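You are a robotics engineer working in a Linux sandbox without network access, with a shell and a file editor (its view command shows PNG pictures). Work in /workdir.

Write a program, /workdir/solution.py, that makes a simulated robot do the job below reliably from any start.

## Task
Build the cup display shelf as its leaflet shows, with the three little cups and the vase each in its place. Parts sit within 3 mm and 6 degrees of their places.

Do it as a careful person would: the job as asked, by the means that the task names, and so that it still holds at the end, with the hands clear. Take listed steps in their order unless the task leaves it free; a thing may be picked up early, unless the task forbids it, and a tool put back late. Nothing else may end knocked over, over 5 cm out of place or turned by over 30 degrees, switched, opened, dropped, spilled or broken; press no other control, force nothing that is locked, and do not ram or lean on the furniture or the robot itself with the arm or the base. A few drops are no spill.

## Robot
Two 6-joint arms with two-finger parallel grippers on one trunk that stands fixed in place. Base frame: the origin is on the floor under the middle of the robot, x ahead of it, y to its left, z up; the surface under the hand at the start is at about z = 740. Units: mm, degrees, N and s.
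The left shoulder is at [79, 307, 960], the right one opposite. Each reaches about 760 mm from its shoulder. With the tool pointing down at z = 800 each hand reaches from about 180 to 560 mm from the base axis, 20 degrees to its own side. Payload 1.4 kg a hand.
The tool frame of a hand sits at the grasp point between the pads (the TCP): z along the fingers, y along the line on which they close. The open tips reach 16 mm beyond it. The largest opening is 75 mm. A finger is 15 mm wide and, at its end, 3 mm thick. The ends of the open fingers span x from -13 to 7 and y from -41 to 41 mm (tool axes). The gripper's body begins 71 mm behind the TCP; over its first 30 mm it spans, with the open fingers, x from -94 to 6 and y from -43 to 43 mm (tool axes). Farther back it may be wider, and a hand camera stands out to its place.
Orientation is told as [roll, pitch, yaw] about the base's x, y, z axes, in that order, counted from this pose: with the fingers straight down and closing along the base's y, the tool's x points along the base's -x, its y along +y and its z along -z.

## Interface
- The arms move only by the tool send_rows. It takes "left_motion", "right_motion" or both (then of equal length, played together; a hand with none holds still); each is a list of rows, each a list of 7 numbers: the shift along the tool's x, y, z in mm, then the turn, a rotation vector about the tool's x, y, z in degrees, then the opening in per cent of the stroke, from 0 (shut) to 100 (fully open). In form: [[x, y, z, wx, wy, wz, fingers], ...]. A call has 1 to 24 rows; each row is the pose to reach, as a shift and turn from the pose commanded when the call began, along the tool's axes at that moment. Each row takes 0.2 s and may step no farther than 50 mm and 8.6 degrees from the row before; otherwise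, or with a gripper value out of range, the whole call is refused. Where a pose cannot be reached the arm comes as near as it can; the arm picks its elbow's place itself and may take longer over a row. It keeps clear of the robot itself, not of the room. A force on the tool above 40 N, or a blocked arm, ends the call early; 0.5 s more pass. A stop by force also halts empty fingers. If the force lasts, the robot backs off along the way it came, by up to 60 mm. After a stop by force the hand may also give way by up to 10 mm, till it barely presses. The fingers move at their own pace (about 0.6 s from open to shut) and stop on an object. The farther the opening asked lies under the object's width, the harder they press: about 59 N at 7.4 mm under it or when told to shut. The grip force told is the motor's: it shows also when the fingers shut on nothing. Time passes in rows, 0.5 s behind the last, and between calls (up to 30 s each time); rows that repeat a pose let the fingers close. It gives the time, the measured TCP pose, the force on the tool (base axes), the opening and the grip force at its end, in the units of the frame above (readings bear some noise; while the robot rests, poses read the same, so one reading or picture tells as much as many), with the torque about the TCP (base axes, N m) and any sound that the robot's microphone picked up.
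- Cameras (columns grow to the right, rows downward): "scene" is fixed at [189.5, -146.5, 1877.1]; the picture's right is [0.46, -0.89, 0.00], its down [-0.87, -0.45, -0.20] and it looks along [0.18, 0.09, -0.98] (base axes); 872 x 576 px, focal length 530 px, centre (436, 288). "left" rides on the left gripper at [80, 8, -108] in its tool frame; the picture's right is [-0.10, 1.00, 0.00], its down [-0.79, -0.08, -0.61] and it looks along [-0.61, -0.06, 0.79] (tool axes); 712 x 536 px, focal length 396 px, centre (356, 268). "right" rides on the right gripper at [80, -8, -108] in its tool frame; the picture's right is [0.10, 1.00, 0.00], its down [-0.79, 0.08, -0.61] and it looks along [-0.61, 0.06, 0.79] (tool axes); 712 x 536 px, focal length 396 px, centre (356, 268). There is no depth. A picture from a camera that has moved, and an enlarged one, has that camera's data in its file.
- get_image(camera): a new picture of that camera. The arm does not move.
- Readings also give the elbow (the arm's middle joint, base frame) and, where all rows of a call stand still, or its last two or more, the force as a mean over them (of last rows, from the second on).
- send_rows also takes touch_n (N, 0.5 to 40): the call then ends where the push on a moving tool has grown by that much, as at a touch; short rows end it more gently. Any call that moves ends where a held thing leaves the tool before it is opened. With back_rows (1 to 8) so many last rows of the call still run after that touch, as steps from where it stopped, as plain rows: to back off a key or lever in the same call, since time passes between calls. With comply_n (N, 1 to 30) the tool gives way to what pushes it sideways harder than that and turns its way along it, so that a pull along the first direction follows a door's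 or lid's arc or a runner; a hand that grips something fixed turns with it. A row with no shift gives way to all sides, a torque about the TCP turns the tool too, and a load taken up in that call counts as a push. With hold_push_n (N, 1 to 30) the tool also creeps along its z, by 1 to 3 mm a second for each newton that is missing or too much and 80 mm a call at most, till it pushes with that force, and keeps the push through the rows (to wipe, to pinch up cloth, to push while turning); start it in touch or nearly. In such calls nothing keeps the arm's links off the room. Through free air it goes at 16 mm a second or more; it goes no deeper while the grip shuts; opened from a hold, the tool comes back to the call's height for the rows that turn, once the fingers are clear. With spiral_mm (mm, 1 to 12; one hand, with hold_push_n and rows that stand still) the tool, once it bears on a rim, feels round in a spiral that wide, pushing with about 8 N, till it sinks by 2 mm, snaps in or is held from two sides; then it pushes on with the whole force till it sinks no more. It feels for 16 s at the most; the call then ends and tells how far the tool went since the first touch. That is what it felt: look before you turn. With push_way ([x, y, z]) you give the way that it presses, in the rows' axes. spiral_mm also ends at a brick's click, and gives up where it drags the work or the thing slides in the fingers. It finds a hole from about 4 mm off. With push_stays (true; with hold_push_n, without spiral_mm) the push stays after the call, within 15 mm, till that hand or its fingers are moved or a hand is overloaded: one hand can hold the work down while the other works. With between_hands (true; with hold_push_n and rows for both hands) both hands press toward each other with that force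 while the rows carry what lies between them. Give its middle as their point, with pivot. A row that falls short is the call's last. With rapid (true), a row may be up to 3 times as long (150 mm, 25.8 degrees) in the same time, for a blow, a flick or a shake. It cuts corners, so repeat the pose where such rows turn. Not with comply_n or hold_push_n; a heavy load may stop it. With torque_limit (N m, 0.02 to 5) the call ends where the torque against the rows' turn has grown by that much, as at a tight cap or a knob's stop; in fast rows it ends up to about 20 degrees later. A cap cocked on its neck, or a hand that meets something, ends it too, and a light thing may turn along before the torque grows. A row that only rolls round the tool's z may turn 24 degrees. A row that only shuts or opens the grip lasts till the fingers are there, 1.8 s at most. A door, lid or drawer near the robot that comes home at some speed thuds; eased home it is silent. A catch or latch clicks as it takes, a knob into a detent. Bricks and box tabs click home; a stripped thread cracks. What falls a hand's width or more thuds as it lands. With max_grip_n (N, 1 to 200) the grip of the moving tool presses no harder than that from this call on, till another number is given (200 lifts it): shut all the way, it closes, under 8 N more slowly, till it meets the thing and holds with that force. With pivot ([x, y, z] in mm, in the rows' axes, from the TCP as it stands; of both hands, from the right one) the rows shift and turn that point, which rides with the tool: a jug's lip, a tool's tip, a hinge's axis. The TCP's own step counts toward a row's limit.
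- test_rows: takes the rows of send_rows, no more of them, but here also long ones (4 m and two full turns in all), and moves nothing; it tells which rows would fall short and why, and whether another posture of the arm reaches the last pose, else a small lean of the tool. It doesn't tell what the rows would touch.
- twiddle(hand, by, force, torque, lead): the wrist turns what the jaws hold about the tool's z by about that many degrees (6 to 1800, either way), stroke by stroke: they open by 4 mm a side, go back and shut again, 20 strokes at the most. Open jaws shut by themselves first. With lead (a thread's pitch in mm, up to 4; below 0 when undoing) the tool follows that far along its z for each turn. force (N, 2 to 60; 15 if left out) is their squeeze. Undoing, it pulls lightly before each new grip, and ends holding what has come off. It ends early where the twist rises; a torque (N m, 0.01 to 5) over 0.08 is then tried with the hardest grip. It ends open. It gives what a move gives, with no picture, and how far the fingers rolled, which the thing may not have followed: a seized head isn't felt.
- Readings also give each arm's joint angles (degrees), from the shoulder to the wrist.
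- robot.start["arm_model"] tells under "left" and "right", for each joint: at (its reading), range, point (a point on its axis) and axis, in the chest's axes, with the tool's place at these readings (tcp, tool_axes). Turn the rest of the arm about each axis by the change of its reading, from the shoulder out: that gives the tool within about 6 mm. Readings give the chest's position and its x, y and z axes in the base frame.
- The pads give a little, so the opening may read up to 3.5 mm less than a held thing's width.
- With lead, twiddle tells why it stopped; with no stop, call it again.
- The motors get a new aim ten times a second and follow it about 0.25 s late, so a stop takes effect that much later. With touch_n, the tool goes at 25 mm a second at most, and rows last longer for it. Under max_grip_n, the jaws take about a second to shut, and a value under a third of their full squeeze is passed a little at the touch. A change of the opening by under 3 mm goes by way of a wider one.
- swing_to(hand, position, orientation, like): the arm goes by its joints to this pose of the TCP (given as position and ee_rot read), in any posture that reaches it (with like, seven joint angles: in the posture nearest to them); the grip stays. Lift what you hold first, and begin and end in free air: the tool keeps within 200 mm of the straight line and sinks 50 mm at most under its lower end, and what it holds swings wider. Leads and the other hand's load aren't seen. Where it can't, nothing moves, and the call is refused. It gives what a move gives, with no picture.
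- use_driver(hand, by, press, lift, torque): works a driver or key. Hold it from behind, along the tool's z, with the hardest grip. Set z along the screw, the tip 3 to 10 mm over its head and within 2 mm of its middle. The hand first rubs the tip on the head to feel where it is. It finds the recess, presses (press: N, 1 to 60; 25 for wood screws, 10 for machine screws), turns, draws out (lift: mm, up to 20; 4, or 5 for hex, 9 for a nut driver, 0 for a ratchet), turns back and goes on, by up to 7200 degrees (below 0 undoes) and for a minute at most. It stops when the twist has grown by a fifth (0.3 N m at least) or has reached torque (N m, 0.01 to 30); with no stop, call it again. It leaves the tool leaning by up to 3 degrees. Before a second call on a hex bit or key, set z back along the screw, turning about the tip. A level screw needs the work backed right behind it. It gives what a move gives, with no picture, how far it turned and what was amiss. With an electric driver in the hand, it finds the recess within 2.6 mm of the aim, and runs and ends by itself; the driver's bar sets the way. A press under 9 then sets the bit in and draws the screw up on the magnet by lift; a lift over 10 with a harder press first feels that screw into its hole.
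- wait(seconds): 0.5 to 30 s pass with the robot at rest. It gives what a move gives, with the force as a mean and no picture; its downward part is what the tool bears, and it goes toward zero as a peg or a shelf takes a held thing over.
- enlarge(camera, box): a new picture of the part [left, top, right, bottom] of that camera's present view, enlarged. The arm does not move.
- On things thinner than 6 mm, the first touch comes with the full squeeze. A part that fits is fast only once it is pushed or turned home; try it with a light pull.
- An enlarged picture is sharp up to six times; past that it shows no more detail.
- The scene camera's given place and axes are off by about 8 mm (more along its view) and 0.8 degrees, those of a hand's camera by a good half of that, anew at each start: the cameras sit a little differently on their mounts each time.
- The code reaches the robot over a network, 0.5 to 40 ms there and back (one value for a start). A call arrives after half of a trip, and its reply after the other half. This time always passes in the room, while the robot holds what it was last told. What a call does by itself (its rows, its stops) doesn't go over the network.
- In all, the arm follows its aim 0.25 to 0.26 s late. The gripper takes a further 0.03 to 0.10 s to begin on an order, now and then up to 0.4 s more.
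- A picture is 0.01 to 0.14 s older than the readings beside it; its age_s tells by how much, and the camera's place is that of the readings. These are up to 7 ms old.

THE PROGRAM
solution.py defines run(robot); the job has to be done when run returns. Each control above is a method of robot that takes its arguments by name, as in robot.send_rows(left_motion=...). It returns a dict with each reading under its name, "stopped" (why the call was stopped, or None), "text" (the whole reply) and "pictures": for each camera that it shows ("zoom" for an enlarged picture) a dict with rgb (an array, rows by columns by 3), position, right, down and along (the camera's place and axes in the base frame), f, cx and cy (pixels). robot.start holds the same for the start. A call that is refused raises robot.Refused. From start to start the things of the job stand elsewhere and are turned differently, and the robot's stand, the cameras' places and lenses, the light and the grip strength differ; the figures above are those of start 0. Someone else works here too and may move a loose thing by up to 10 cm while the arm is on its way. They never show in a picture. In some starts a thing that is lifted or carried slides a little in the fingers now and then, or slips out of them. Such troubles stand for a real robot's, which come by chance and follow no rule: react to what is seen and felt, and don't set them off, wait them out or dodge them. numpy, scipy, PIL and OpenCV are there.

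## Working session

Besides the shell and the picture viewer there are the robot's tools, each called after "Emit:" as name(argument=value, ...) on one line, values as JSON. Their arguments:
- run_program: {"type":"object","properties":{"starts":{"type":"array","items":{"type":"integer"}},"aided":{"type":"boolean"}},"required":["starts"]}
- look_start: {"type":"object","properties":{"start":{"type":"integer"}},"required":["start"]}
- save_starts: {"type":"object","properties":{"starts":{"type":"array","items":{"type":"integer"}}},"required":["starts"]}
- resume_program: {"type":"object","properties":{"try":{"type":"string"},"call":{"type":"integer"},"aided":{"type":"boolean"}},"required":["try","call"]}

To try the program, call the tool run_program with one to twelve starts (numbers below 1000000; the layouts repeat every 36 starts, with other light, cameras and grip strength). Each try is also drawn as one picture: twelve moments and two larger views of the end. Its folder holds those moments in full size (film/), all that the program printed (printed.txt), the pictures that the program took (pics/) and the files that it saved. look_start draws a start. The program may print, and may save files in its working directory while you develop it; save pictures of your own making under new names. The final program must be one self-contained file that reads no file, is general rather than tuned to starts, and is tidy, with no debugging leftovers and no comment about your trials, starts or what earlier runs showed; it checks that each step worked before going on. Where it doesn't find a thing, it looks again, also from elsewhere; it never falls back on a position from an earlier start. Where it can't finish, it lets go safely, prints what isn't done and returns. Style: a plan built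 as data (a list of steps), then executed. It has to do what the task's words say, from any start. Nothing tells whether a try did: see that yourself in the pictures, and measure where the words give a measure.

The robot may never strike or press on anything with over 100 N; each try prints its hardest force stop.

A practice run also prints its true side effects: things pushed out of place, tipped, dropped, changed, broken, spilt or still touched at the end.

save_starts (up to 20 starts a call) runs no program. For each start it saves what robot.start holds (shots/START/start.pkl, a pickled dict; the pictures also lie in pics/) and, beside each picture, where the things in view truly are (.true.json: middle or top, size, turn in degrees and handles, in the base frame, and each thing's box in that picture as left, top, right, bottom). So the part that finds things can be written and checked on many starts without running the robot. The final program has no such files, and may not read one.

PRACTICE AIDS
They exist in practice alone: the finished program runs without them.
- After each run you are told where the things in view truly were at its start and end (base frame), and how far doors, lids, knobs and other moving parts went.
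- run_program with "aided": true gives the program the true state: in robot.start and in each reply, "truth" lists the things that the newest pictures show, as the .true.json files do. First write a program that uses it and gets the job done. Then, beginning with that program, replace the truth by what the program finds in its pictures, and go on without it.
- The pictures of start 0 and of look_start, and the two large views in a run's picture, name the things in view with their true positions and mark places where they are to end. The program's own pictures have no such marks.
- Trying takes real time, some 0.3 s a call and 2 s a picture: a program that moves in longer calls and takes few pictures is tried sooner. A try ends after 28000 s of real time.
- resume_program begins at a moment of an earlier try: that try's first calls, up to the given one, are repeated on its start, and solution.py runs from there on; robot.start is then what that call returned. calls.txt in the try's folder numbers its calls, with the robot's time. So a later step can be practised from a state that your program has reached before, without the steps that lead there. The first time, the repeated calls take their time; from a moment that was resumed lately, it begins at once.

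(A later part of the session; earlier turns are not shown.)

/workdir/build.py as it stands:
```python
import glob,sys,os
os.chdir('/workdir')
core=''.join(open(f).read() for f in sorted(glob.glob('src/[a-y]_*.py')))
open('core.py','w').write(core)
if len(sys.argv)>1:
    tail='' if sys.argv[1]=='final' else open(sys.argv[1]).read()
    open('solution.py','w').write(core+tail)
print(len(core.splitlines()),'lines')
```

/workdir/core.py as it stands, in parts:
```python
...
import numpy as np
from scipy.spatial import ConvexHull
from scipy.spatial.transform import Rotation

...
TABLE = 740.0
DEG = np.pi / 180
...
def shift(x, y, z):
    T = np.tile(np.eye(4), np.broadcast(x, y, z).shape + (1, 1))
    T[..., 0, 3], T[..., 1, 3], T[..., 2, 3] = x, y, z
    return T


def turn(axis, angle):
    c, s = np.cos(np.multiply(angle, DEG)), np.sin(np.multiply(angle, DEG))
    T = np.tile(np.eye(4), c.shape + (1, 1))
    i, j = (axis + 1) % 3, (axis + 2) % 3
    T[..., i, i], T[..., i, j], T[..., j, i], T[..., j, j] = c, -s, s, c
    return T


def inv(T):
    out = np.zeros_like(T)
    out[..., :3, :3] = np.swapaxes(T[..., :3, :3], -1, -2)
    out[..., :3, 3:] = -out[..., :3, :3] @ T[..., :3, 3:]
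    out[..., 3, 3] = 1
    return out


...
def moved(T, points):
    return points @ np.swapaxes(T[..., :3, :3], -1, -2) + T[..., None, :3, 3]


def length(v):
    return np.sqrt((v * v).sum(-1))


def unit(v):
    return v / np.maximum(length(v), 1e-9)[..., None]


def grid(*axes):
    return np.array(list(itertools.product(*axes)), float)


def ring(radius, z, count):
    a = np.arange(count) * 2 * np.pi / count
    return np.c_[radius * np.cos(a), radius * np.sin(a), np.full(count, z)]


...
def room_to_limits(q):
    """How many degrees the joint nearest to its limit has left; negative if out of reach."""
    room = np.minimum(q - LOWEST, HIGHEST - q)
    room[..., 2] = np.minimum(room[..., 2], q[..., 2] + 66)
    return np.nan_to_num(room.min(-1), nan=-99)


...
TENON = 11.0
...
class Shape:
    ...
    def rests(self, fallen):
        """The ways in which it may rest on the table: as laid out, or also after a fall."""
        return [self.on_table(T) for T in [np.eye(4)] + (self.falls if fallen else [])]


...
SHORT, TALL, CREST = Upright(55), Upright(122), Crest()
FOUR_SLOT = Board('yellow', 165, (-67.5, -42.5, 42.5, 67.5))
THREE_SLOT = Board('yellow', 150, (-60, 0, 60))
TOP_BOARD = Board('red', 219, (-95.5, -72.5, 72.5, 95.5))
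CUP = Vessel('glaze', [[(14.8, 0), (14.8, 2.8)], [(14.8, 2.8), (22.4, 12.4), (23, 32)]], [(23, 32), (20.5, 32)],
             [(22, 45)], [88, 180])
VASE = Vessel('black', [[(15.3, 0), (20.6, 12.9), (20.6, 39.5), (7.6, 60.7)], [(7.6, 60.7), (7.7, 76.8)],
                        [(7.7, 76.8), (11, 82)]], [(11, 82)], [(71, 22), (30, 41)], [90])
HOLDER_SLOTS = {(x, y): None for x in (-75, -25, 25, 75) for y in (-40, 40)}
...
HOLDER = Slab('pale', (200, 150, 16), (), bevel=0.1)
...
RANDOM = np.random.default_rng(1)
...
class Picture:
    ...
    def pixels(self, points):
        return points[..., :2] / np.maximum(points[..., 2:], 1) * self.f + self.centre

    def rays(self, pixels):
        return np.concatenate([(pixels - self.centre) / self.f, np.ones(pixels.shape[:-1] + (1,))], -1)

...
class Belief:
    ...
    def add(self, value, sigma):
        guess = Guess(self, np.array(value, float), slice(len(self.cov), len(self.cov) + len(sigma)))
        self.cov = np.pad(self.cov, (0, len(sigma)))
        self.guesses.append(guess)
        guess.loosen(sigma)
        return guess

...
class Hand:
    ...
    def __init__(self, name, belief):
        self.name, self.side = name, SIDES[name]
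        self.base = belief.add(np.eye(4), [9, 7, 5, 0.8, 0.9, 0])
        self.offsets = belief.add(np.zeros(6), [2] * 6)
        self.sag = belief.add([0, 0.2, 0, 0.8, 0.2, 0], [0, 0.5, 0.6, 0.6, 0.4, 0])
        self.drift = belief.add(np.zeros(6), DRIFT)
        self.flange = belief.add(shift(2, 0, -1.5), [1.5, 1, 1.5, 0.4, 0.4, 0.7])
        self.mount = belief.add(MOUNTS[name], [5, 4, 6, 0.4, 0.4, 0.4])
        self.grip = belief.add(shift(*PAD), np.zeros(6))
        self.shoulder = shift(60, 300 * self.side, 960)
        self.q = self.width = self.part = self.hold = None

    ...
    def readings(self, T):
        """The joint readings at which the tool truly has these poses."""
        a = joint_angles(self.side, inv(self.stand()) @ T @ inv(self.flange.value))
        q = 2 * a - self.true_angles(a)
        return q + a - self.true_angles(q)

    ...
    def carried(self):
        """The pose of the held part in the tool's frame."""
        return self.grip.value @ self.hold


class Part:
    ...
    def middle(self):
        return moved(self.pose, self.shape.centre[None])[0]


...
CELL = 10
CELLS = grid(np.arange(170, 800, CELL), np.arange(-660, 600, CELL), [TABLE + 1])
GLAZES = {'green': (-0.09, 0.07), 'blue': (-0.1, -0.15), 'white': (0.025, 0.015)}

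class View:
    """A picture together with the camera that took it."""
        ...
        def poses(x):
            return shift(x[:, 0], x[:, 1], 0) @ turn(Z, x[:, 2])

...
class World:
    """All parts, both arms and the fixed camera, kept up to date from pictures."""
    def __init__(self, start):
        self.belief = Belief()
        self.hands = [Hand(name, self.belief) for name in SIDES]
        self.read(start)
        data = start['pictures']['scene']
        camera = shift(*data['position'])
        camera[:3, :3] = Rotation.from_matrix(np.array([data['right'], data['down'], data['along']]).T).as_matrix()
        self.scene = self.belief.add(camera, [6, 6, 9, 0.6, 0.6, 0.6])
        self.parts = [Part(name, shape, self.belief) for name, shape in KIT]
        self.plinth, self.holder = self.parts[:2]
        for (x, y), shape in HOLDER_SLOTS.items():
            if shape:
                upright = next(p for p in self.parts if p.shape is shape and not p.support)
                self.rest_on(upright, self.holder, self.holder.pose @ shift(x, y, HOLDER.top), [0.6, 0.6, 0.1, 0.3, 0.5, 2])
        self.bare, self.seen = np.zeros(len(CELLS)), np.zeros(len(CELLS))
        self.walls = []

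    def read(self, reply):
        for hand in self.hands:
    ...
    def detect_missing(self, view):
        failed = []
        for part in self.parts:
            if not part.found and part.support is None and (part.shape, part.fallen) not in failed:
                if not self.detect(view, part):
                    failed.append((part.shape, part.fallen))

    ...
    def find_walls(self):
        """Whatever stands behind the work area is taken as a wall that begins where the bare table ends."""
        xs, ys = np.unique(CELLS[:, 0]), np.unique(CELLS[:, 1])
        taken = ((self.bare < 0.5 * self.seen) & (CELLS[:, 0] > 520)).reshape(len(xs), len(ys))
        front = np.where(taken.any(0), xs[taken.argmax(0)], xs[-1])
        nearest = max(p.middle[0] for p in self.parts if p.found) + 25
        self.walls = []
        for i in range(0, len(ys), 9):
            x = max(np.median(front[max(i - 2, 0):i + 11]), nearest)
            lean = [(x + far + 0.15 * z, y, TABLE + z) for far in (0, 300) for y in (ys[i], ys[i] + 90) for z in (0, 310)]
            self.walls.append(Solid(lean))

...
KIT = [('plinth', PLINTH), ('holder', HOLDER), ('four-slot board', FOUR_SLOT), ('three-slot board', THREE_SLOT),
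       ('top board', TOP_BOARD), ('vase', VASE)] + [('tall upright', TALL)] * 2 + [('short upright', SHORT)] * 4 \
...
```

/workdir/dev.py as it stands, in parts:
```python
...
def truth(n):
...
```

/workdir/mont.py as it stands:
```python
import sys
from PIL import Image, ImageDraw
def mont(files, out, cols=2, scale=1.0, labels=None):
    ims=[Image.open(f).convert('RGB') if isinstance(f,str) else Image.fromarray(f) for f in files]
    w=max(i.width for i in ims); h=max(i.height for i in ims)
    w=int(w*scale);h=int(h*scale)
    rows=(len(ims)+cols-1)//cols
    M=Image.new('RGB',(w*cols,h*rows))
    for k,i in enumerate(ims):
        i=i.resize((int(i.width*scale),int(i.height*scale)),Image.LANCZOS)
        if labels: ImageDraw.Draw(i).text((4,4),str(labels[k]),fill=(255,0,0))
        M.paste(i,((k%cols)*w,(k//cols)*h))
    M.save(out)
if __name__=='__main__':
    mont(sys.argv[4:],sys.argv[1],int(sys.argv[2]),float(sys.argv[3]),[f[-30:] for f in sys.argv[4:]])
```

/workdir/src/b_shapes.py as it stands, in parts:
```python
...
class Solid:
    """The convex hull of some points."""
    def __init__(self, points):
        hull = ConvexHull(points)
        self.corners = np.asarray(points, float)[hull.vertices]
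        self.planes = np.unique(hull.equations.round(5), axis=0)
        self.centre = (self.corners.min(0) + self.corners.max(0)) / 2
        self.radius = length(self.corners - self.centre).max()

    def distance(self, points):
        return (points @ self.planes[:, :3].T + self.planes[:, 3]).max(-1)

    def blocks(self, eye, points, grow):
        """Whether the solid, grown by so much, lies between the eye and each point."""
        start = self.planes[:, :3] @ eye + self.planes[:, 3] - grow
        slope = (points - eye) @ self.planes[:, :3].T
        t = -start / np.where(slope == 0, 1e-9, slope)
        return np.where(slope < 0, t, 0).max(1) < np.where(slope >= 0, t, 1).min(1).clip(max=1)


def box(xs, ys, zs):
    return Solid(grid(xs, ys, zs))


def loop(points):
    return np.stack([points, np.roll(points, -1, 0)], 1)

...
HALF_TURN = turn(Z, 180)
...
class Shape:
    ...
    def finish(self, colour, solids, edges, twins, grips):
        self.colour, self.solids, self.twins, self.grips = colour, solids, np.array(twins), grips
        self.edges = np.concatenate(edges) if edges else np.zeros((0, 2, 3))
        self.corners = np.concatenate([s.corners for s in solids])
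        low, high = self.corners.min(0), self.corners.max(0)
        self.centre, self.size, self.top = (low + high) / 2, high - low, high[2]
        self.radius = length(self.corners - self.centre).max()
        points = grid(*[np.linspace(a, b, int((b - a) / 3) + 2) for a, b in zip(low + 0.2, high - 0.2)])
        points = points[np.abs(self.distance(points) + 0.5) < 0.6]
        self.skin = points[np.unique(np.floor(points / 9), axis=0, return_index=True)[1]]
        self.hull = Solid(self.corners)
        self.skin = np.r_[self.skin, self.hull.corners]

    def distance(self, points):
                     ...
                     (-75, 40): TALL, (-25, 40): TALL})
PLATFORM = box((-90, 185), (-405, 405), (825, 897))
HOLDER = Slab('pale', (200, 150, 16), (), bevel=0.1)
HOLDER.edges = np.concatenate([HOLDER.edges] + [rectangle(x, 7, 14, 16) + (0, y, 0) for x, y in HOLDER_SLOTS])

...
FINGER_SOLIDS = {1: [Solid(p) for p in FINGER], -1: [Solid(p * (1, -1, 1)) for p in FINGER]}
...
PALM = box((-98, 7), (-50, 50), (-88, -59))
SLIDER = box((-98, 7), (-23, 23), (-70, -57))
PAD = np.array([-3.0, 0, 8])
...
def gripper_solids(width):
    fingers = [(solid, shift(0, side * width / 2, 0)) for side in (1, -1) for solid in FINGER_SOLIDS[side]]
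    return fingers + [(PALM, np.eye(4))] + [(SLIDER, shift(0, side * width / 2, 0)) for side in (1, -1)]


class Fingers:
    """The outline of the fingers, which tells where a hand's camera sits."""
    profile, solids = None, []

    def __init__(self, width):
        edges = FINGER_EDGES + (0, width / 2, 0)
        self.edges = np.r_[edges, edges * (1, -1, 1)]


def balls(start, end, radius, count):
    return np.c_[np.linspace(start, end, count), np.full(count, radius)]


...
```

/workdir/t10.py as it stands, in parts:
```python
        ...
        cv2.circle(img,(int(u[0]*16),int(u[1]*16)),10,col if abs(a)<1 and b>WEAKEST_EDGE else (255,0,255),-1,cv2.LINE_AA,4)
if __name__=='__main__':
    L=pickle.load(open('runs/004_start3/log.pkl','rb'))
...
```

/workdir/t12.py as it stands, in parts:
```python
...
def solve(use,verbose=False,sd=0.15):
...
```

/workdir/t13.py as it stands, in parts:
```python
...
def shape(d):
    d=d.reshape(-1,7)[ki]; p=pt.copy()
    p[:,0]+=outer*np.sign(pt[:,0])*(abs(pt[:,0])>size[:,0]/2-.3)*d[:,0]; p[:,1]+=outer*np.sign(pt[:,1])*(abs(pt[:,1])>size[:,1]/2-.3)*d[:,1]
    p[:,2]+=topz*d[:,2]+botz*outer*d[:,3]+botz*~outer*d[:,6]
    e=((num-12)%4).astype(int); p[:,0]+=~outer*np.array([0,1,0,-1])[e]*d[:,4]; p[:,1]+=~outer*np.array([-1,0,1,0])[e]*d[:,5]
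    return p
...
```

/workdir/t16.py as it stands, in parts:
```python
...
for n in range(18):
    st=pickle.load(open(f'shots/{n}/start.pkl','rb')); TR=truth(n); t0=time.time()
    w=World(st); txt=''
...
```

```bash
cd /workdir; python - <<'E'
import re
s=open('src/b_shapes.py').read()
s=s.replace('''        self.planes = np.unique(hull.equations.round(5), axis=0)
        self.centre = (self.corners.min(0) + self.corners.max(0)) / 2
        self.radius = length(self.corners - self.centre).max()

    def distance(self, points):
        return (points @ self.planes[:, :3].T + self.planes[:, 3]).max(-1)
''','''        self.planes = np.unique(hull.equations.round(5), axis=0)
        self.centre = (self.corners.min(0) + self.corners.max(0)) / 2
        self.half = self.corners.max(0) - self.centre
        self.radius = length(self.corners - self.centre).max()
        self.struts = np.unique(np.sort(np.concatenate([hull.simplices[:, :2], hull.simplices[:, 1:],
                                                        hull.simplices[:, ::2]])), axis=0)
        self.struts = hull.points[self.struts]

    def box_distance(self, points):
        beyond = np.abs(points - self.centre) - self.half
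        return length(beyond.clip(0)) + beyond.max(-1).clip(max=0)

    def distance(self, points):
        """How far the points lie outside, at least; negative inside."""
        return np.maximum((points @ self.planes[:, :3].T + self.planes[:, 3]).max(-1), self.box_distance(points))

    def wire(self, spacing):
        """Points along the edges."""
        points = np.concatenate([np.linspace(a, b, int(length(b - a) / spacing) + 2) for a, b in self.struts])
        return np.r_[self.corners, thinned(points, spacing)]
''')
s=s.replace('''        self.skin = points[np.unique(np.floor(points / 9), axis=0, return_index=True)[1]]
        self.hull = Solid(self.corners)
        self.skin = np.r_[self.skin, self.hull.corners]
''','''        self.hull = Solid(self.corners)
        self.skin = np.r_[thinned(points, 9), self.hull.corners]
''')
s=s.replace('''class Fingers:''','''FINGER_WIRE = np.concatenate([s.wire(step) for s, step in zip(FINGER_SOLIDS[1] + [SLIDER], (3, 5, 8, 12))])
PALM_WIRE = PALM.wire(12)


def gripper_points(width):
    finger = FINGER_WIRE + (0, width / 2, 0)
    return np.r_[finger, finger * (1, -1, 1), PALM_WIRE]


class Fingers:''')
s=s.replace('''PLATFORM = box((-90, 185), (-405, 405), (825, 897))
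''','''PLATFORM = box((-90, 185), (-405, 405), (825, 897))
POLE = box((-60, 60), (-60, 60), (890, 1900))
''')
open('src/b_shapes.py','w').write(s)
s=open('src/a_geom.py').read()
s=s.replace('''def ring(radius''','''def thinned(points, spacing):
    return points[np.unique(np.floor(points / spacing), axis=0, return_index=True)[1]]


def ring(radius''')
s=s.replace('''from scipy.spatial import ConvexHull
''','''from scipy.sparse.csgraph import shortest_path
from scipy.spatial import ConvexHull
''')
open('src/a_geom.py','w').write(s)
s=open('src/e_world.py').read()
s=s.replace('''        self.walls = []

    def read''','''        self.walls, self.floor = [box((570, 900), (-900, 900), (TABLE, TABLE + 330))], TABLE + 150

    def read''')
s=s.replace('''        self.walls = []
        for i in''','''        self.walls, self.floor = [], TABLE
        for i in''')
open('src/e_world.py','w').write(s)
E
cat > src/f_plan.py <<'E'


# ---------------------------------------------------------------- planning grasps and paths

FAR = 60.0
BACK = 65.0
LIFT = 42.0
TRANSIT_MARGIN = 28.0
JOINT_WEIGHTS = np.array([7.0, 6, 6, 4, 4, 2])


class Obstacles:
    """Everything that a hand has to keep clear of."""

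    def __init__(self, world, hand, without=None):
        self.hand, self.floor = hand, world.floor
        parts = [p for p in world.parts if p.found and p.hand is None and p is not without]
        self.things = [(p.shape.hull, p.shape.solids, p.pose, 0) for p in parts]
        self.things += [(s, [s], np.eye(4), 6) for s in world.walls + [PLATFORM, POLE]]
        self.corners = np.concatenate([np.zeros((0, 3))] + [moved(p.pose, p.shape.corners) for p in parts])
        other = next(h for h in world.hands if h is not hand)
        self.balls = np.r_[other.balls(), [(*(other.pose() @ (-40, 0, -40, 1))[:3], 80)]]

    def gaps(self, points, radii=0.0):
        """How far each point or ball is from the nearest obstacle."""
        gaps = np.minimum(points[..., 2] - self.floor, FAR + radii)
        low, high = [f(points.reshape(-1, 3), 0) for f in (np.min, np.max)]
        for hull, solids, T, margin in self.things:
            corners = moved(T, hull.corners)
            if np.maximum(corners.min(0) - high, low - corners.max(0)).max() < gaps.max():
                local = moved(inv(T), points)
                near = hull.box_distance(local) - margin < gaps
                if near.any():
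                    gaps[near] = np.minimum(gaps[near], np.min([s.distance(local[near]) for s in solids], 0) - margin)
        return gaps - radii

    def arm_gaps(self, q):
        arm = self.hand.balls(q)[..., 3:, :]
        mutual = length(arm[..., None, :3] - self.balls[:, :3]) - arm[..., None, 3] - self.balls[:, 3]
        return np.minimum(self.gaps(arm[..., :3], arm[..., 3]), mutual.min(-1) - 20).min(-1)

    def gripper_gap(self, tools, width):
        """The least distance of the gripper from any obstacle over these tool poses."""
        gap = self.gaps(moved(tools, gripper_points(width))).min()
        corners = moved(inv(tools), self.corners[length(self.corners - tools[0, :3, 3]) < 170])
        return min([gap] + [s.distance(corners - T[:3, 3]).min(initial=FAR) for s, T in gripper_solids(width)])

    def clearances(self, q):
        """The room round the arm, its gripper and its load at each of these readings."""
        points = thinned(gripper_points(self.hand.width), 14)
        if self.hand.part:
            points = np.r_[points, moved(self.hand.carried(), thinned(self.hand.part.shape.skin, 12))]
        return np.minimum(self.gaps(moved(self.hand.pose(q), points)).min(-1), self.arm_gaps(q))

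    def route(self, goal):
        """Postures that lead from the present one to the goal along straight lines of the joints."""
        hand = self.hand
        ends = np.array([hand.q, goal])
        tight = self.clearances(ends)
        places = hand.pose(ends)[:, :3, 3]

        def free(a, b, margin):
            q = np.linspace(a, b, int(length((b - a) * JOINT_WEIGHTS) / 22) + 2)
            away = length(hand.pose(q)[:, None, :3, 3] - places)
            return (self.clearances(q) > (tight - 3 + 0.35 * away).min(1).clip(max=margin)).all()

        if free(*ends, TRANSIT_MARGIN):
            return [goal]
        tools = hand.pose(ends)
        raised = [shift(0, 0, up) @ T @ turn(Y, tilt) for T in tools for up in (40, 90, 150) for tilt in (0, -12, 12)]
        vias = hand.readings(np.array(raised))
        for margin, count in ((TRANSIT_MARGIN, 50), (TRANSIT_MARGIN * 0.7, 150), (TRANSIT_MARGIN * 0.4, 200)):
            share = RANDOM.uniform(-0.1, 1.1, (count, 1))
            extra = ends[0] + share * (ends[1] - ends[0]) + (0, -14, -10, 5, 0, 0) + RANDOM.normal(size=(count, 6)) * 12
            nodes = np.r_[vias, extra]
            nodes = nodes[room_to_limits(nodes) > 3]
            nodes = np.r_[ends, nodes[self.clearances(nodes) > min(margin, tight.min())]]
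            costs, checked = length((nodes[:, None] - nodes) * JOINT_WEIGHTS) + 80, set()
            while len(checked) < 300:
                before = shortest_path(costs, indices=1, return_predecessors=True)[1]
                if before[0] < 0:
                    break
                path = [0]
                while path[-1] != 1:
                    path.append(before[path[-1]])
                for leg in set(zip(path, path[1:])) - checked:
                    checked.add(leg)
                    if not free(*nodes[list(leg)], margin):
                        costs[leg] = costs[leg[::-1]] = np.inf
                        break
                else:
                    return list(nodes[path[1:]])
        return None


class Grasp:
    """The tool's pose in a part's frame, the part's width there and the opening on the way in and out."""

    def __init__(self, pose, width, opening):
        self.pose, self.width, self.opening = pose, width, opening


class Grasps:
    """All ways to grip a shape, each with a cost for how poor a hold it gives."""
    known = {}

    def __init__(self, grasps, costs):
        self.all, self.costs = grasps, np.array(costs)
        self.poses = np.array([g.pose for g in grasps])

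    @classmethod
    def of(cls, shape):
        if shape not in cls.known:
            found = {}
            for point, axis, width in shape.grips:
                in_slot = isinstance(shape, Board) and axis == X
                opening = min(width + (8.5 if in_slot else 20), 75)
                points = gripper_points(opening) - np.array([0, 10, 25])[:, None, None] * (0, 0, 1)
                jaws = shift(*point) @ turn(Z, 90 * (axis == X)) @ turn(Y, np.arange(0, 360, 10)) @ shift(*-PAD)
                for T in jaws:
                    own = moved(inv(T), shape.corners)
                    gap = min([shape.distance(moved(T, points)).min()]
                              + [s.distance(own - at[:3, 3]).min() for s, at in gripper_solids(opening)])
                    if gap > 1.8:
                        cost = length(point - shape.centre) / 70 + 4 / gap
                        for pose in (T, T @ shift(*PAD) @ HALF_TURN @ shift(*-PAD)):
                            if pose is T or shape.distance(moved(pose, points)).min() > 1.8:
                                for twin in shape.twins @ pose:
                                    found[tuple(np.rint(twin[:3] * 9.7).ravel())] = Grasp(twin, width, opening), cost
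            cls.known[shape] = cls(*zip(*found.values()))
        return cls.known[shape]


class Spot:
    """A pose in which a part can rest, with what each grasp by each hand costs there.

    The costs begin as lower bounds and are settled one by one, when a plan needs them.
    """

    def __init__(self, pose, support=None, entry=0.0, toll=0.0, twin=np.eye(4)):
        self.pose, self.support, self.entry, self.toll, self.twin = pose, support, entry, toll, twin
        self.costs = self.settled = None

    @staticmethod
    def stages(tools):
        """The tool at the grasp, lifted from it and drawn back from it."""
        return np.stack([tools, shift(0, 0, LIFT) @ tools, tools @ shift(0, 0, -BACK)], -3)

    def rate(self, hands, grasps):
        tools = self.pose @ grasps.poses
        self.costs = np.full((len(hands), len(tools)), np.inf)
        self.settled = np.zeros(self.costs.shape, bool)
        heels = moved(tools, np.r_[PALM.corners, [(88, 0, -119)]])[..., 2].min(1)
        likely = (heels > TABLE + 8) & (tools[:, 2, 2] < 0.1)
        tilt = np.arccos(-tools[likely, 2, 2].clip(-1, 1)) / DEG
        for i, hand in enumerate(hands):
            room = room_to_limits(hand.readings(self.stages(tools[likely]))).min(1)
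            cost = (tilt / 45) ** 2 + 3 * np.exp(-room.clip(0) / 6) + grasps.costs[likely] / 2
            self.costs[i, likely] = np.where(room > 3, cost, np.inf)
        return self

    def settle(self, obstacles, i, j, grasp):
        tool = self.pose @ grasp.pose
        gap = obstacles.gripper_gap(tool @ shift(0, 0, -np.array([0, 12, 28, 46, BACK])), grasp.opening)
        cost = np.inf
        if gap > 2:
            lifted = obstacles.gripper_gap(shift(0, 0, np.array([14, 28, LIFT])) @ tool, grasp.width)
            arm = obstacles.arm_gaps(obstacles.hand.readings(self.stages(tool))).min()
            if lifted > 4 and arm > 7:
                cost = 5 / gap + 10 / lifted + 15 / arm
        self.costs[i, j] += cost
        self.settled[i, j] = True


def cheapest_chain(world, part, layers, hands, grasps):
    """The cheapest way through one spot of each layer: a list of (hand, grasp, from spot, to spot)."""
    obstacles = [Obstacles(world, hand, part) for hand in hands]
    useful = np.any([np.isfinite(s.costs) for s in layers[0] + layers[-1]], 0) if len(layers) < 4 else slice(None)
    for _ in range(2500):
        tables = [np.array([s.costs[useful].ravel() for s in layer]) for layer in layers]
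        reach = [tables[0]]
        for table, layer in zip(tables[1:], layers[1:]):
            arrival = (table + reach[-1].min(0)).min(1) + [s.toll for s in layer]
            reach.append(table + arrival[:, None])
        if not np.isfinite(arrival.min()):
            return None
        chain, to = [], arrival.argmin()
        index = np.indices(layers[0][0].costs.shape).transpose(1, 2, 0)[useful].reshape(-1, 2)
        for k in range(len(layers) - 1, 0, -1):
            start, way = np.unravel_index((reach[k - 1] + tables[k][to]).argmin(), reach[k - 1].shape)
            chain.insert(0, (*index[way], layers[k - 1][start], layers[k][to]))
            to = start
        open_ends = [(spot, i, j) for i, j, *spots in chain for spot in spots if not spot.settled[i, j]]
        if not open_ends:
            return arrival.min(), [(hands[i], grasps.all[j], a, b) for i, j, a, b in chain]
        for spot, i, j in open_ends:
            spot.settle(obstacles[i], i, j, grasps.all[j])
    return None
E
python build.py; export OMP_NUM_THREADS=1; python - <<'E'
import time
t=time.time()
from core import *
print(time.time()-t, len(gripper_points(30)), len(thinned(gripper_points(30),14)))
for n,s in dict(KIT[2:]).items():
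    t=time.time(); g=Grasps.of(s); print(n,len(g.all),'%.1fs'%(time.time()-t), sorted(set(round(x.width,1) for x in g.all)))
E
```

```text
1336 lines
0.4774622917175293 972 195
four-slot board 864 2.1s [8.6, 12.2, 33.6, 56]
three-slot board 872 1.8s [8.6, 47.2, 56, 68.6]
top board 756 2.0s [7.6, 10.2, 30.6, 56]
vase 1512 0.2s [22, 41]
tall upright 1092 1.7s [12, 56]
short upright 1440 1.9s [12, 56]
crest 294 0.2s [12, 56]
cup 864 0.1s [45]
```

```bash
cd /workdir; cat >> src/f_plan.py <<'E'


def stations(world, part):
    """Spots where a part may be put down, to be gripped anew."""
    shape, holder, spots = part.shape, world.holder, []
    obstacles = Obstacles(world, world.hands[0], part)
    obstacles.floor = 0
    if shape.tenon and holder.found:
        for x, y in HOLDER_SLOTS:
            pose = holder.pose @ shift(x, y, HOLDER.top)
            if obstacles.gaps(moved(pose, np.array([[0, 0, 20.0]])))[0] > 12:
                spots.append(Spot(pose, holder, TENON, toll=3))
    places = grid(np.arange(240, 560, 15), np.arange(-450, 450, 15), [0])
    places = places[world.kit_area.distance(places) < 0]
    free = world.bare > 0.6 * world.seen
    free |= shape.hull.distance(moved(inv(part.pose), CELLS)) < 25
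    for rest in shape.rests(True)[bool(shape.tenon):]:
        for yaw in range(0, 360 if rest[2, 2] < 0.9 else 180 * (shape.profile is None) or 1, 30):
            poses = shift(*places.T) @ turn(Z, yaw) @ rest
            points = moved(poses, thinned(shape.skin, 20))
            under = np.rint((points[..., :2] - CELLS[0, :2]) / CELL).astype(int)
            fine = free[(under[..., 0] * CELL_COLUMNS + under[..., 1]).clip(0, len(CELLS) - 1)].mean(1) > 0.8
            room = obstacles.gaps(points).min(1) * fine
            for y in (-250, 0, 250):
                merit = np.where(room > 12, room - length(places - (340, y, 0)) / 4, -np.inf)
                if merit.size and np.isfinite(merit.max()):
                    spots.append(Spot(poses[merit.argmax()], toll=3 + 25 / room[merit.argmax()]))
    return spots


def plan_transfer(world, part, goal):
    """How to bring a part to the goal spot: its cost and its legs, by way of stations if need be."""
    if part.hand:
        hands, grasps = [part.hand], Grasps([Grasp(inv(part.hand.carried()), part.hand.width, part.hand.opening)], [0])
    else:
        hands, grasps = world.hands, Grasps.of(part.shape)
    start = Spot(part.pose, part.support).rate(hands, grasps)
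    if part.hand:
        start.costs[:], start.settled[:] = 0, True
    goals = [Spot(goal.pose @ twin, goal.support, goal.entry, twin=twin).rate(hands, grasps) for twin in part.shape.twins]
    best = cheapest_chain(world, part, [[start], goals], hands, grasps)
    if best is None or (best[0] > 12 and not part.hand):
        between_spots = [spot.rate(hands, grasps) for spot in stations(world, part)]
        if between_spots and part.hand:
            return cheapest_chain(world, part, [[start], between_spots], hands, grasps)
        for stops in (1, 2) if between_spots else ():
            other = cheapest_chain(world, part, [[start]] + [between_spots] * stops + [goals], hands, grasps)
            best = min(filter(None, (best, other)), key=lambda plan: plan[0], default=None)
            if best:
                break
    return best
E
cat > src/h_job.py <<'E'


# ---------------------------------------------------------------- the job

class Step:
    """Puts a part on one that is in place, so far along it, or a board on two uprights."""

    def __init__(self, name, shape, on, at=0.0, glaze=None):
        self.name, self.shape, self.on, self.at, self.glaze = name, shape, on, at, glaze

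    def goal(self, placed):
        under = [placed[name] for name in self.on]
        if len(under) == 1:
            pose = under[0].pose @ shift(self.at, 0, under[0].shape.top)
        else:
            level = placed['plinth'].pose
            a, b = [(inv(level) @ p.pose @ (0, 0, p.shape.high, 1))[:3] for p in under]
            pose = level @ shift(*(a + b) / 2) @ turn(Z, np.arctan2(b[1] - a[1], b[0] - a[0]) / DEG)
        return Spot(pose, placed['plinth'], 0 if self.shape.profile is not None else TENON)


PLAN = [
    Step('low left upright', SHORT, on=['plinth'], at=-115),
    Step('low middle upright', SHORT, on=['plinth'], at=20),
    Step('tall right upright', TALL, on=['plinth'], at=115),
    Step('green cup', CUP, on=['plinth'], at=-47.5, glaze='green'),
    Step('vase', VASE, on=['plinth'], at=67.5),
    Step('four-slot board', FOUR_SLOT, on=['low left upright', 'low middle upright']),
    Step('blue cup', CUP, on=['four-slot board'], glaze='blue'),
    Step('tall left upright', TALL, on=['four-slot board'], at=-42.5),
    Step('second middle upright', SHORT, on=['four-slot board'], at=42.5),
    Step('three-slot board', THREE_SLOT, on=['second middle upright', 'tall right upright']),
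    Step('top upright', SHORT, on=['three-slot board']),
    Step('top board', TOP_BOARD, on=['tall left upright', 'top upright']),
    Step('white cup', CUP, on=['top board'], glaze='white'),
    Step('left crest', CREST, on=['top board'], at=-95.5),
    Step('right crest', CREST, on=['top board'], at=95.5),
]
E
python - <<'E'
s=open('/workdir/src/e_world.py').read()
s=s.replace('''GLAZES =''','''CELL_COLUMNS = len(np.unique(CELLS[:, 1]))
GLAZES =''')
s=s.replace("self.q = self.width = self.part = self.hold = None","self.q = self.width = self.opening = self.part = self.hold = None")
s=s.replace('''        nearest = max(p.middle[0] for p in self.parts if p.found) + 25
''','''        nearest = max(p.middle[0] for p in self.parts if p.found) + 25
        spread = np.concatenate([moved(p.pose, p.shape.corners) for p in self.parts if p.found])
        self.kit_area = Solid([(x, y, z) for x, y, _ in spread for z in (-1, 1)])
''')
open('/workdir/src/e_world.py','w').write(s)
E
cat > t17.py <<'E'
from dev import *
from core import *
import time,sys
def setup(n):
    st=pickle.load(open(f'shots/{n}/start.pkl','rb')); TR=truth(n); w=World(st)
    for s,T in TR:
        p=next(p for p in w.parts if p.name==s and not p.found); p.guess.value=T; p.found=True
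    w.seen[:]=1; w.bare[:]=CELLS[:,0]<max(p.middle[0] for p in w.parts if p.found)+55; w.find_walls()
    for h in w.hands: h.q=np.array([60*h.side,-10,10,-15,0,0.])
    return w
if __name__=='__main__':
  for n in map(int,sys.argv[1:]):
    w=setup(n); placed={'plinth':w.plinth}; out=[]; t0=time.time()
    for st in PLAN:
        goal=st.goal(placed); c=[p for p in w.parts if p.shape is st.shape and p.found and not p.built]
        if st.glaze: c=c[:1]
        if not c: out.append(st.name+':missing'); continue
        t=time.time(); plans=[(plan_transfer(w,p,goal),p) for p in c]; t=time.time()-t
        ok=[x for x in plans if x[0]]
        if ok:
            (cost,legs),p=min(ok,key=lambda x:x[0][0])
            tl=lambda T:np.degrees(np.arccos(-T[2,2]))
            out.append('%s %.0f'%(st.name.replace('upright','').replace(' ','')[:7],cost)+''.join('[%s w%.0f %.0f>%.0f]'%(h.name[0],g.width,tl(a.pose@g.pose),tl(b.pose@g.pose)) for h,g,a,b in legs)+('(%.0fs)'%t if t>5 else ''))
        else: p=c[0]; out.append(st.name.upper()+' FAIL(%.0fs)'%t)
        p.guess.value=goal.pose; p.built=True; p.support=w.plinth; placed[st.name]=p
    print(n,'%.0fs'%(time.time()-t0),' | '.join(out),flush=True)
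E
python build.py; export OMP_NUM_THREADS=1; (timeout 500 python t17.py 0 1 2 3 > tmp/a.txt 2>&1 &  timeout 500 python t17.py 4 5 6 7 > tmp/b.txt 2>&1; wait); cat tmp/a.txt tmp/b.txt
```

```text
1428 lines
0 76s lowleft 3[l w12 20>20](17s) | lowmidd 5[l w12 40>40](9s) | tallrig 7[r w12 60>60] | greencu 3[r w45 10>10](6s) | vase 3[r w22 10>10](11s) | FOUR-SLOT BOARD FAIL(3s) | bluecup 4[r w45 30>30] | talllef 3[l w12 30>30] | secondm 5[l w12 40>40](9s) | three-s 4[r w56 10>10](5s) | top 8[l w12 10>10][r w12 30>30](5s) | topboar 6[r w56 30>30] | whitecu 3[r w45 30>30] | leftcre 5[l w12 40>40] | rightcr 5[r w12 20>20]
1 103s lowleft 2[l w56 10>10](18s) | lowmidd 3[l w56 0>0](41s) | tallrig 3[l w56 20>20] | GREEN CUP FAIL(6s) | vase 4[r w22 10>10](5s) | four-sl 18[l w12 20>20][r w56 10>10](9s) | BLUE CUP FAIL(8s) | talllef 2[l w12 20>20] | secondm 4[l w56 20>20](7s) | three-s 4[r w56 0>0] | top 3[l w56 20>20] | topboar 4[r w56 20>20] | whitecu 3[r w45 20>20] | leftcre 5[l w12 20>20] | right crest:missing
2 52s lowleft 3[l w12 30>30](9s) | lowmidd 4[l w12 40>40](8s) | tallrig 8[l w12 70>70] | greencu 4[r w45 20>20](6s) | vase 3[r w22 10>10](13s) | FOUR-SLOT BOARD FAIL(1s) | bluecup 3[r w45 20>20] | talllef 4[l w12 40>40] | secondm 6[l w12 40>40] | THREE-SLOT BOARD FAIL(1s) | top 8[l w12 10>10][r w12 30>30] | topboar 6[r w56 30>30] | whitecu 3[r w45 30>30] | leftcre 5[l w12 40>40] | RIGHT CREST FAIL(1s)
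3 73s lowleft 2[l w12 0>0](19s) | lowmidd 4[l w56 0>0](8s) | tallrig 3[l w56 20>20] | greencu 4[r w45 20>20] | vase 2[r w22 0>0](16s) | four-sl 8[l w34 30>30] | bluecup 3[l w45 10>10](6s) | talllef 2[l w12 20>20] | secondm 4[l w12 10>10](7s) | three-s 7[l w56 20>20] | top 3[l w56 20>20] | topboar 5[r w56 30>30] | whitecu 3[r w45 30>30] | leftcre 4[l w12 20>20] | rightcr 7[r w12 50>50]
4 69s lowleft 2[l w12 10>10](20s) | lowmidd 4[l w12 30>30] | tallrig 5[l w12 50>50] | greencu 3[r w45 20>20](7s) | vase 3[r w22 10>10](12s) | four-sl 7[l w34 20>20] | bluecup 5[r w45 40>40] | talllef 3[l w12 20>20] | secondm 5[l w12 30>30] | three-s 5[r w56 20>20](6s) | top 6[r w56 60>60] | topboar 7[r w56 30>30] | whitecu 4[r w45 30>30] | leftcre 4[l w12 30>30] | RIGHT CREST FAIL(2s)
5 54s lowleft 10[l w12 20>20][l w56 30>30](27s) | lowmidd 3[l w12 30>30](8s) | tallrig 3[l w12 20>20] | greencu 3[r w45 20>20] | vase 4[r w22 40>40] | FOUR-SLOT BOARD FAIL(0s) | bluecup 3[r w45 20>20] | talllef 9[l w12 20>20][l w56 40>40] | secondm 3[l w56 20>20] | three-s 8[r w69 30>30] | top 3[l w12 30>30] | topboar 8[r w8 30>30] | whitecu 4[r w45 40>40] | LEFT CREST FAIL(2s) | rightcr 4[l w56 20>20]
6 94s lowleft 2[l w12 0>0](19s) | lowmidd 5[l w56 0>0](32s) | tallrig 3[l w56 30>30] | greencu 5[r w45 30>30] | vase 2[r w22 0>0](15s) | four-sl 9[l w34 30>30] | bluecup 3[r w45 20>20](5s) | talllef 2[l w12 20>20] | secondm 4[l w56 20>20](6s) | three-s 7[r w56 20>20] | top 4[l w56 30>30] | topboar 5[l w56 30>30] | whitecu 4[l w45 30>30] | leftcre 4[l w12 20>20] | rightcr 5[l w12 40>40]
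7 52s lowleft 4[l w12 30>30](12s) | lowmidd 4[l w12 30>30](7s) | tallrig 10[l w12 30>30][l w56 40>40](9s) | greencu 4[r w45 30>30] | vase 4[r w22 40>40] | FOUR-SLOT BOARD FAIL(2s) | bluecup 3[r w45 10>10](5s) | talllef 3[l w12 30>30] | secondm 5[l w12 30>30] | three-s 4[r w56 0>0] | top 5[l w12 50>50] | topboar 5[r w56 20>20] | white cup:missing | leftcre 4[l w56 30>30] | RIGHT CREST FAIL(1s)
```

```bash
cd /workdir; export OMP_NUM_THREADS=1; cat > t18.py <<'E'
from dev import *
from core import *
ims=[]
for n in (0,1,5,8,11,15):
    st=pickle.load(open(f'shots/{n}/start.pkl','rb')); w=World(st); v=View(w,st['pictures']['scene'],None); w.detect_missing(v)
    img=v.picture.rgb.copy(); C=w.scene.value; print(n,C[:3,3])
    for B,col in ((PLATFORM,(255,0,0)),(box((-67,159),(-400,400),(896,897)),(0,255,0))):
        for a,b in B.struts:
            if (np.abs(a-b)>0).sum()==1:
                p=v.picture.pixels(moved(inv(C),np.array([a,b]))); cv2.line(img,tuple(p[0].astype(int)),tuple(p[1].astype(int)),col,1)
    ims.append(img)
mont(ims,'tmp/m.png',2,0.9)
E
python t18.py
```

```text
0 [ 189.19 -147.04 1888.37]
1 [-307.66  934.82 2188.55]
5 [ 170.65  922.56 1809.71]
8 [  33.95  860.87 1095.55]
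11 [  31.32 -235.6  2172.98]
15 [-276.   -692.54 1888.11]
```

View /workdir/tmp/m.png

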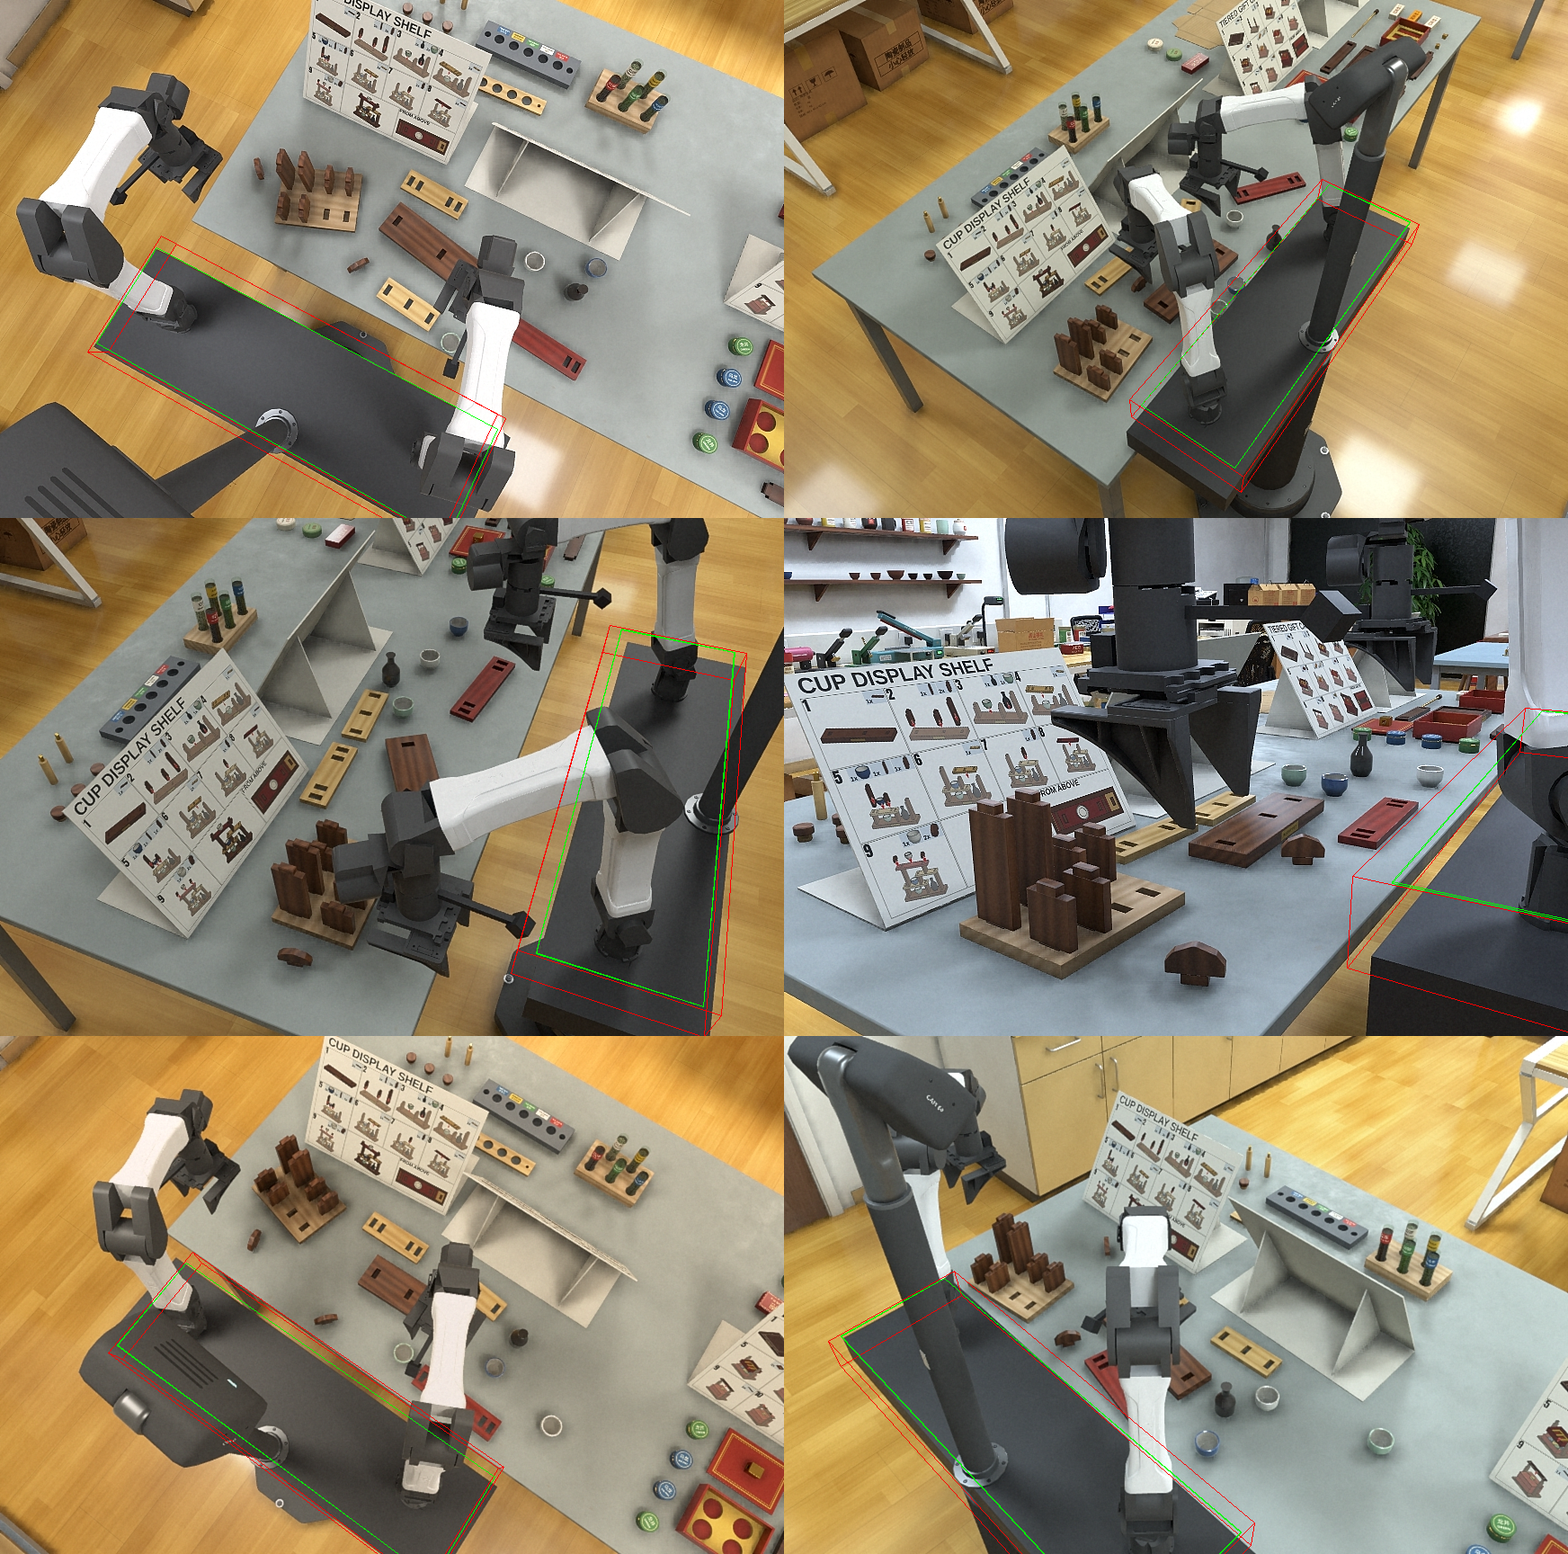

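```bash
cd /workdir; export OMP_NUM_THREADS=1; cat > t18.py <<'E'
from dev import *
from core import *
from scipy.optimize import minimize
V=[]
for n in range(18):
    st=pickle.load(open(f'shots/{n}/start.pkl','rb')); d=st['pictures']['scene']; w=World(st); V.append((Picture(d),w.scene.value))
def tri(obs):
    A=0;b=0
    for n,uv in obs:
        P,C=V[n]; r=unit(C[:3,:3]@P.rays(np.array(uv,float))); M=np.eye(3)-np.outer(r,r); A=A+M; b=b+M@C[:3,3]
    return np.linalg.solve(A,b)
print(tri([(0,(173,277)),(1,(382,476)),(8,(653,491)),(15,(187,262))]), tri([(0,(105,385)),(1,(487,541)),(15,(68,332))]))
import sys
B=box((-80,165),(-415,415),(790,850)) if len(sys.argv)<2 else eval(sys.argv[1])
ims=[]
for n in (0,1,5,8,11,15):
    P,C=V[n]; img=P.rgb.copy()
    for a,b in B.struts:
        if (np.abs(a-b)>0).sum()==1:
            p=P.pixels(moved(inv(C),np.array([a,b]))); cv2.line(img,tuple(p[0].astype(int)),tuple(p[1].astype(int)),(255,0,0),1)
    ims.append(img)
mont(ims,'tmp/m.png',2,0.8)
E
python t18.py
```

```text
[168.15 436.97 852.63] [-63.67 434.89 850.47]
```

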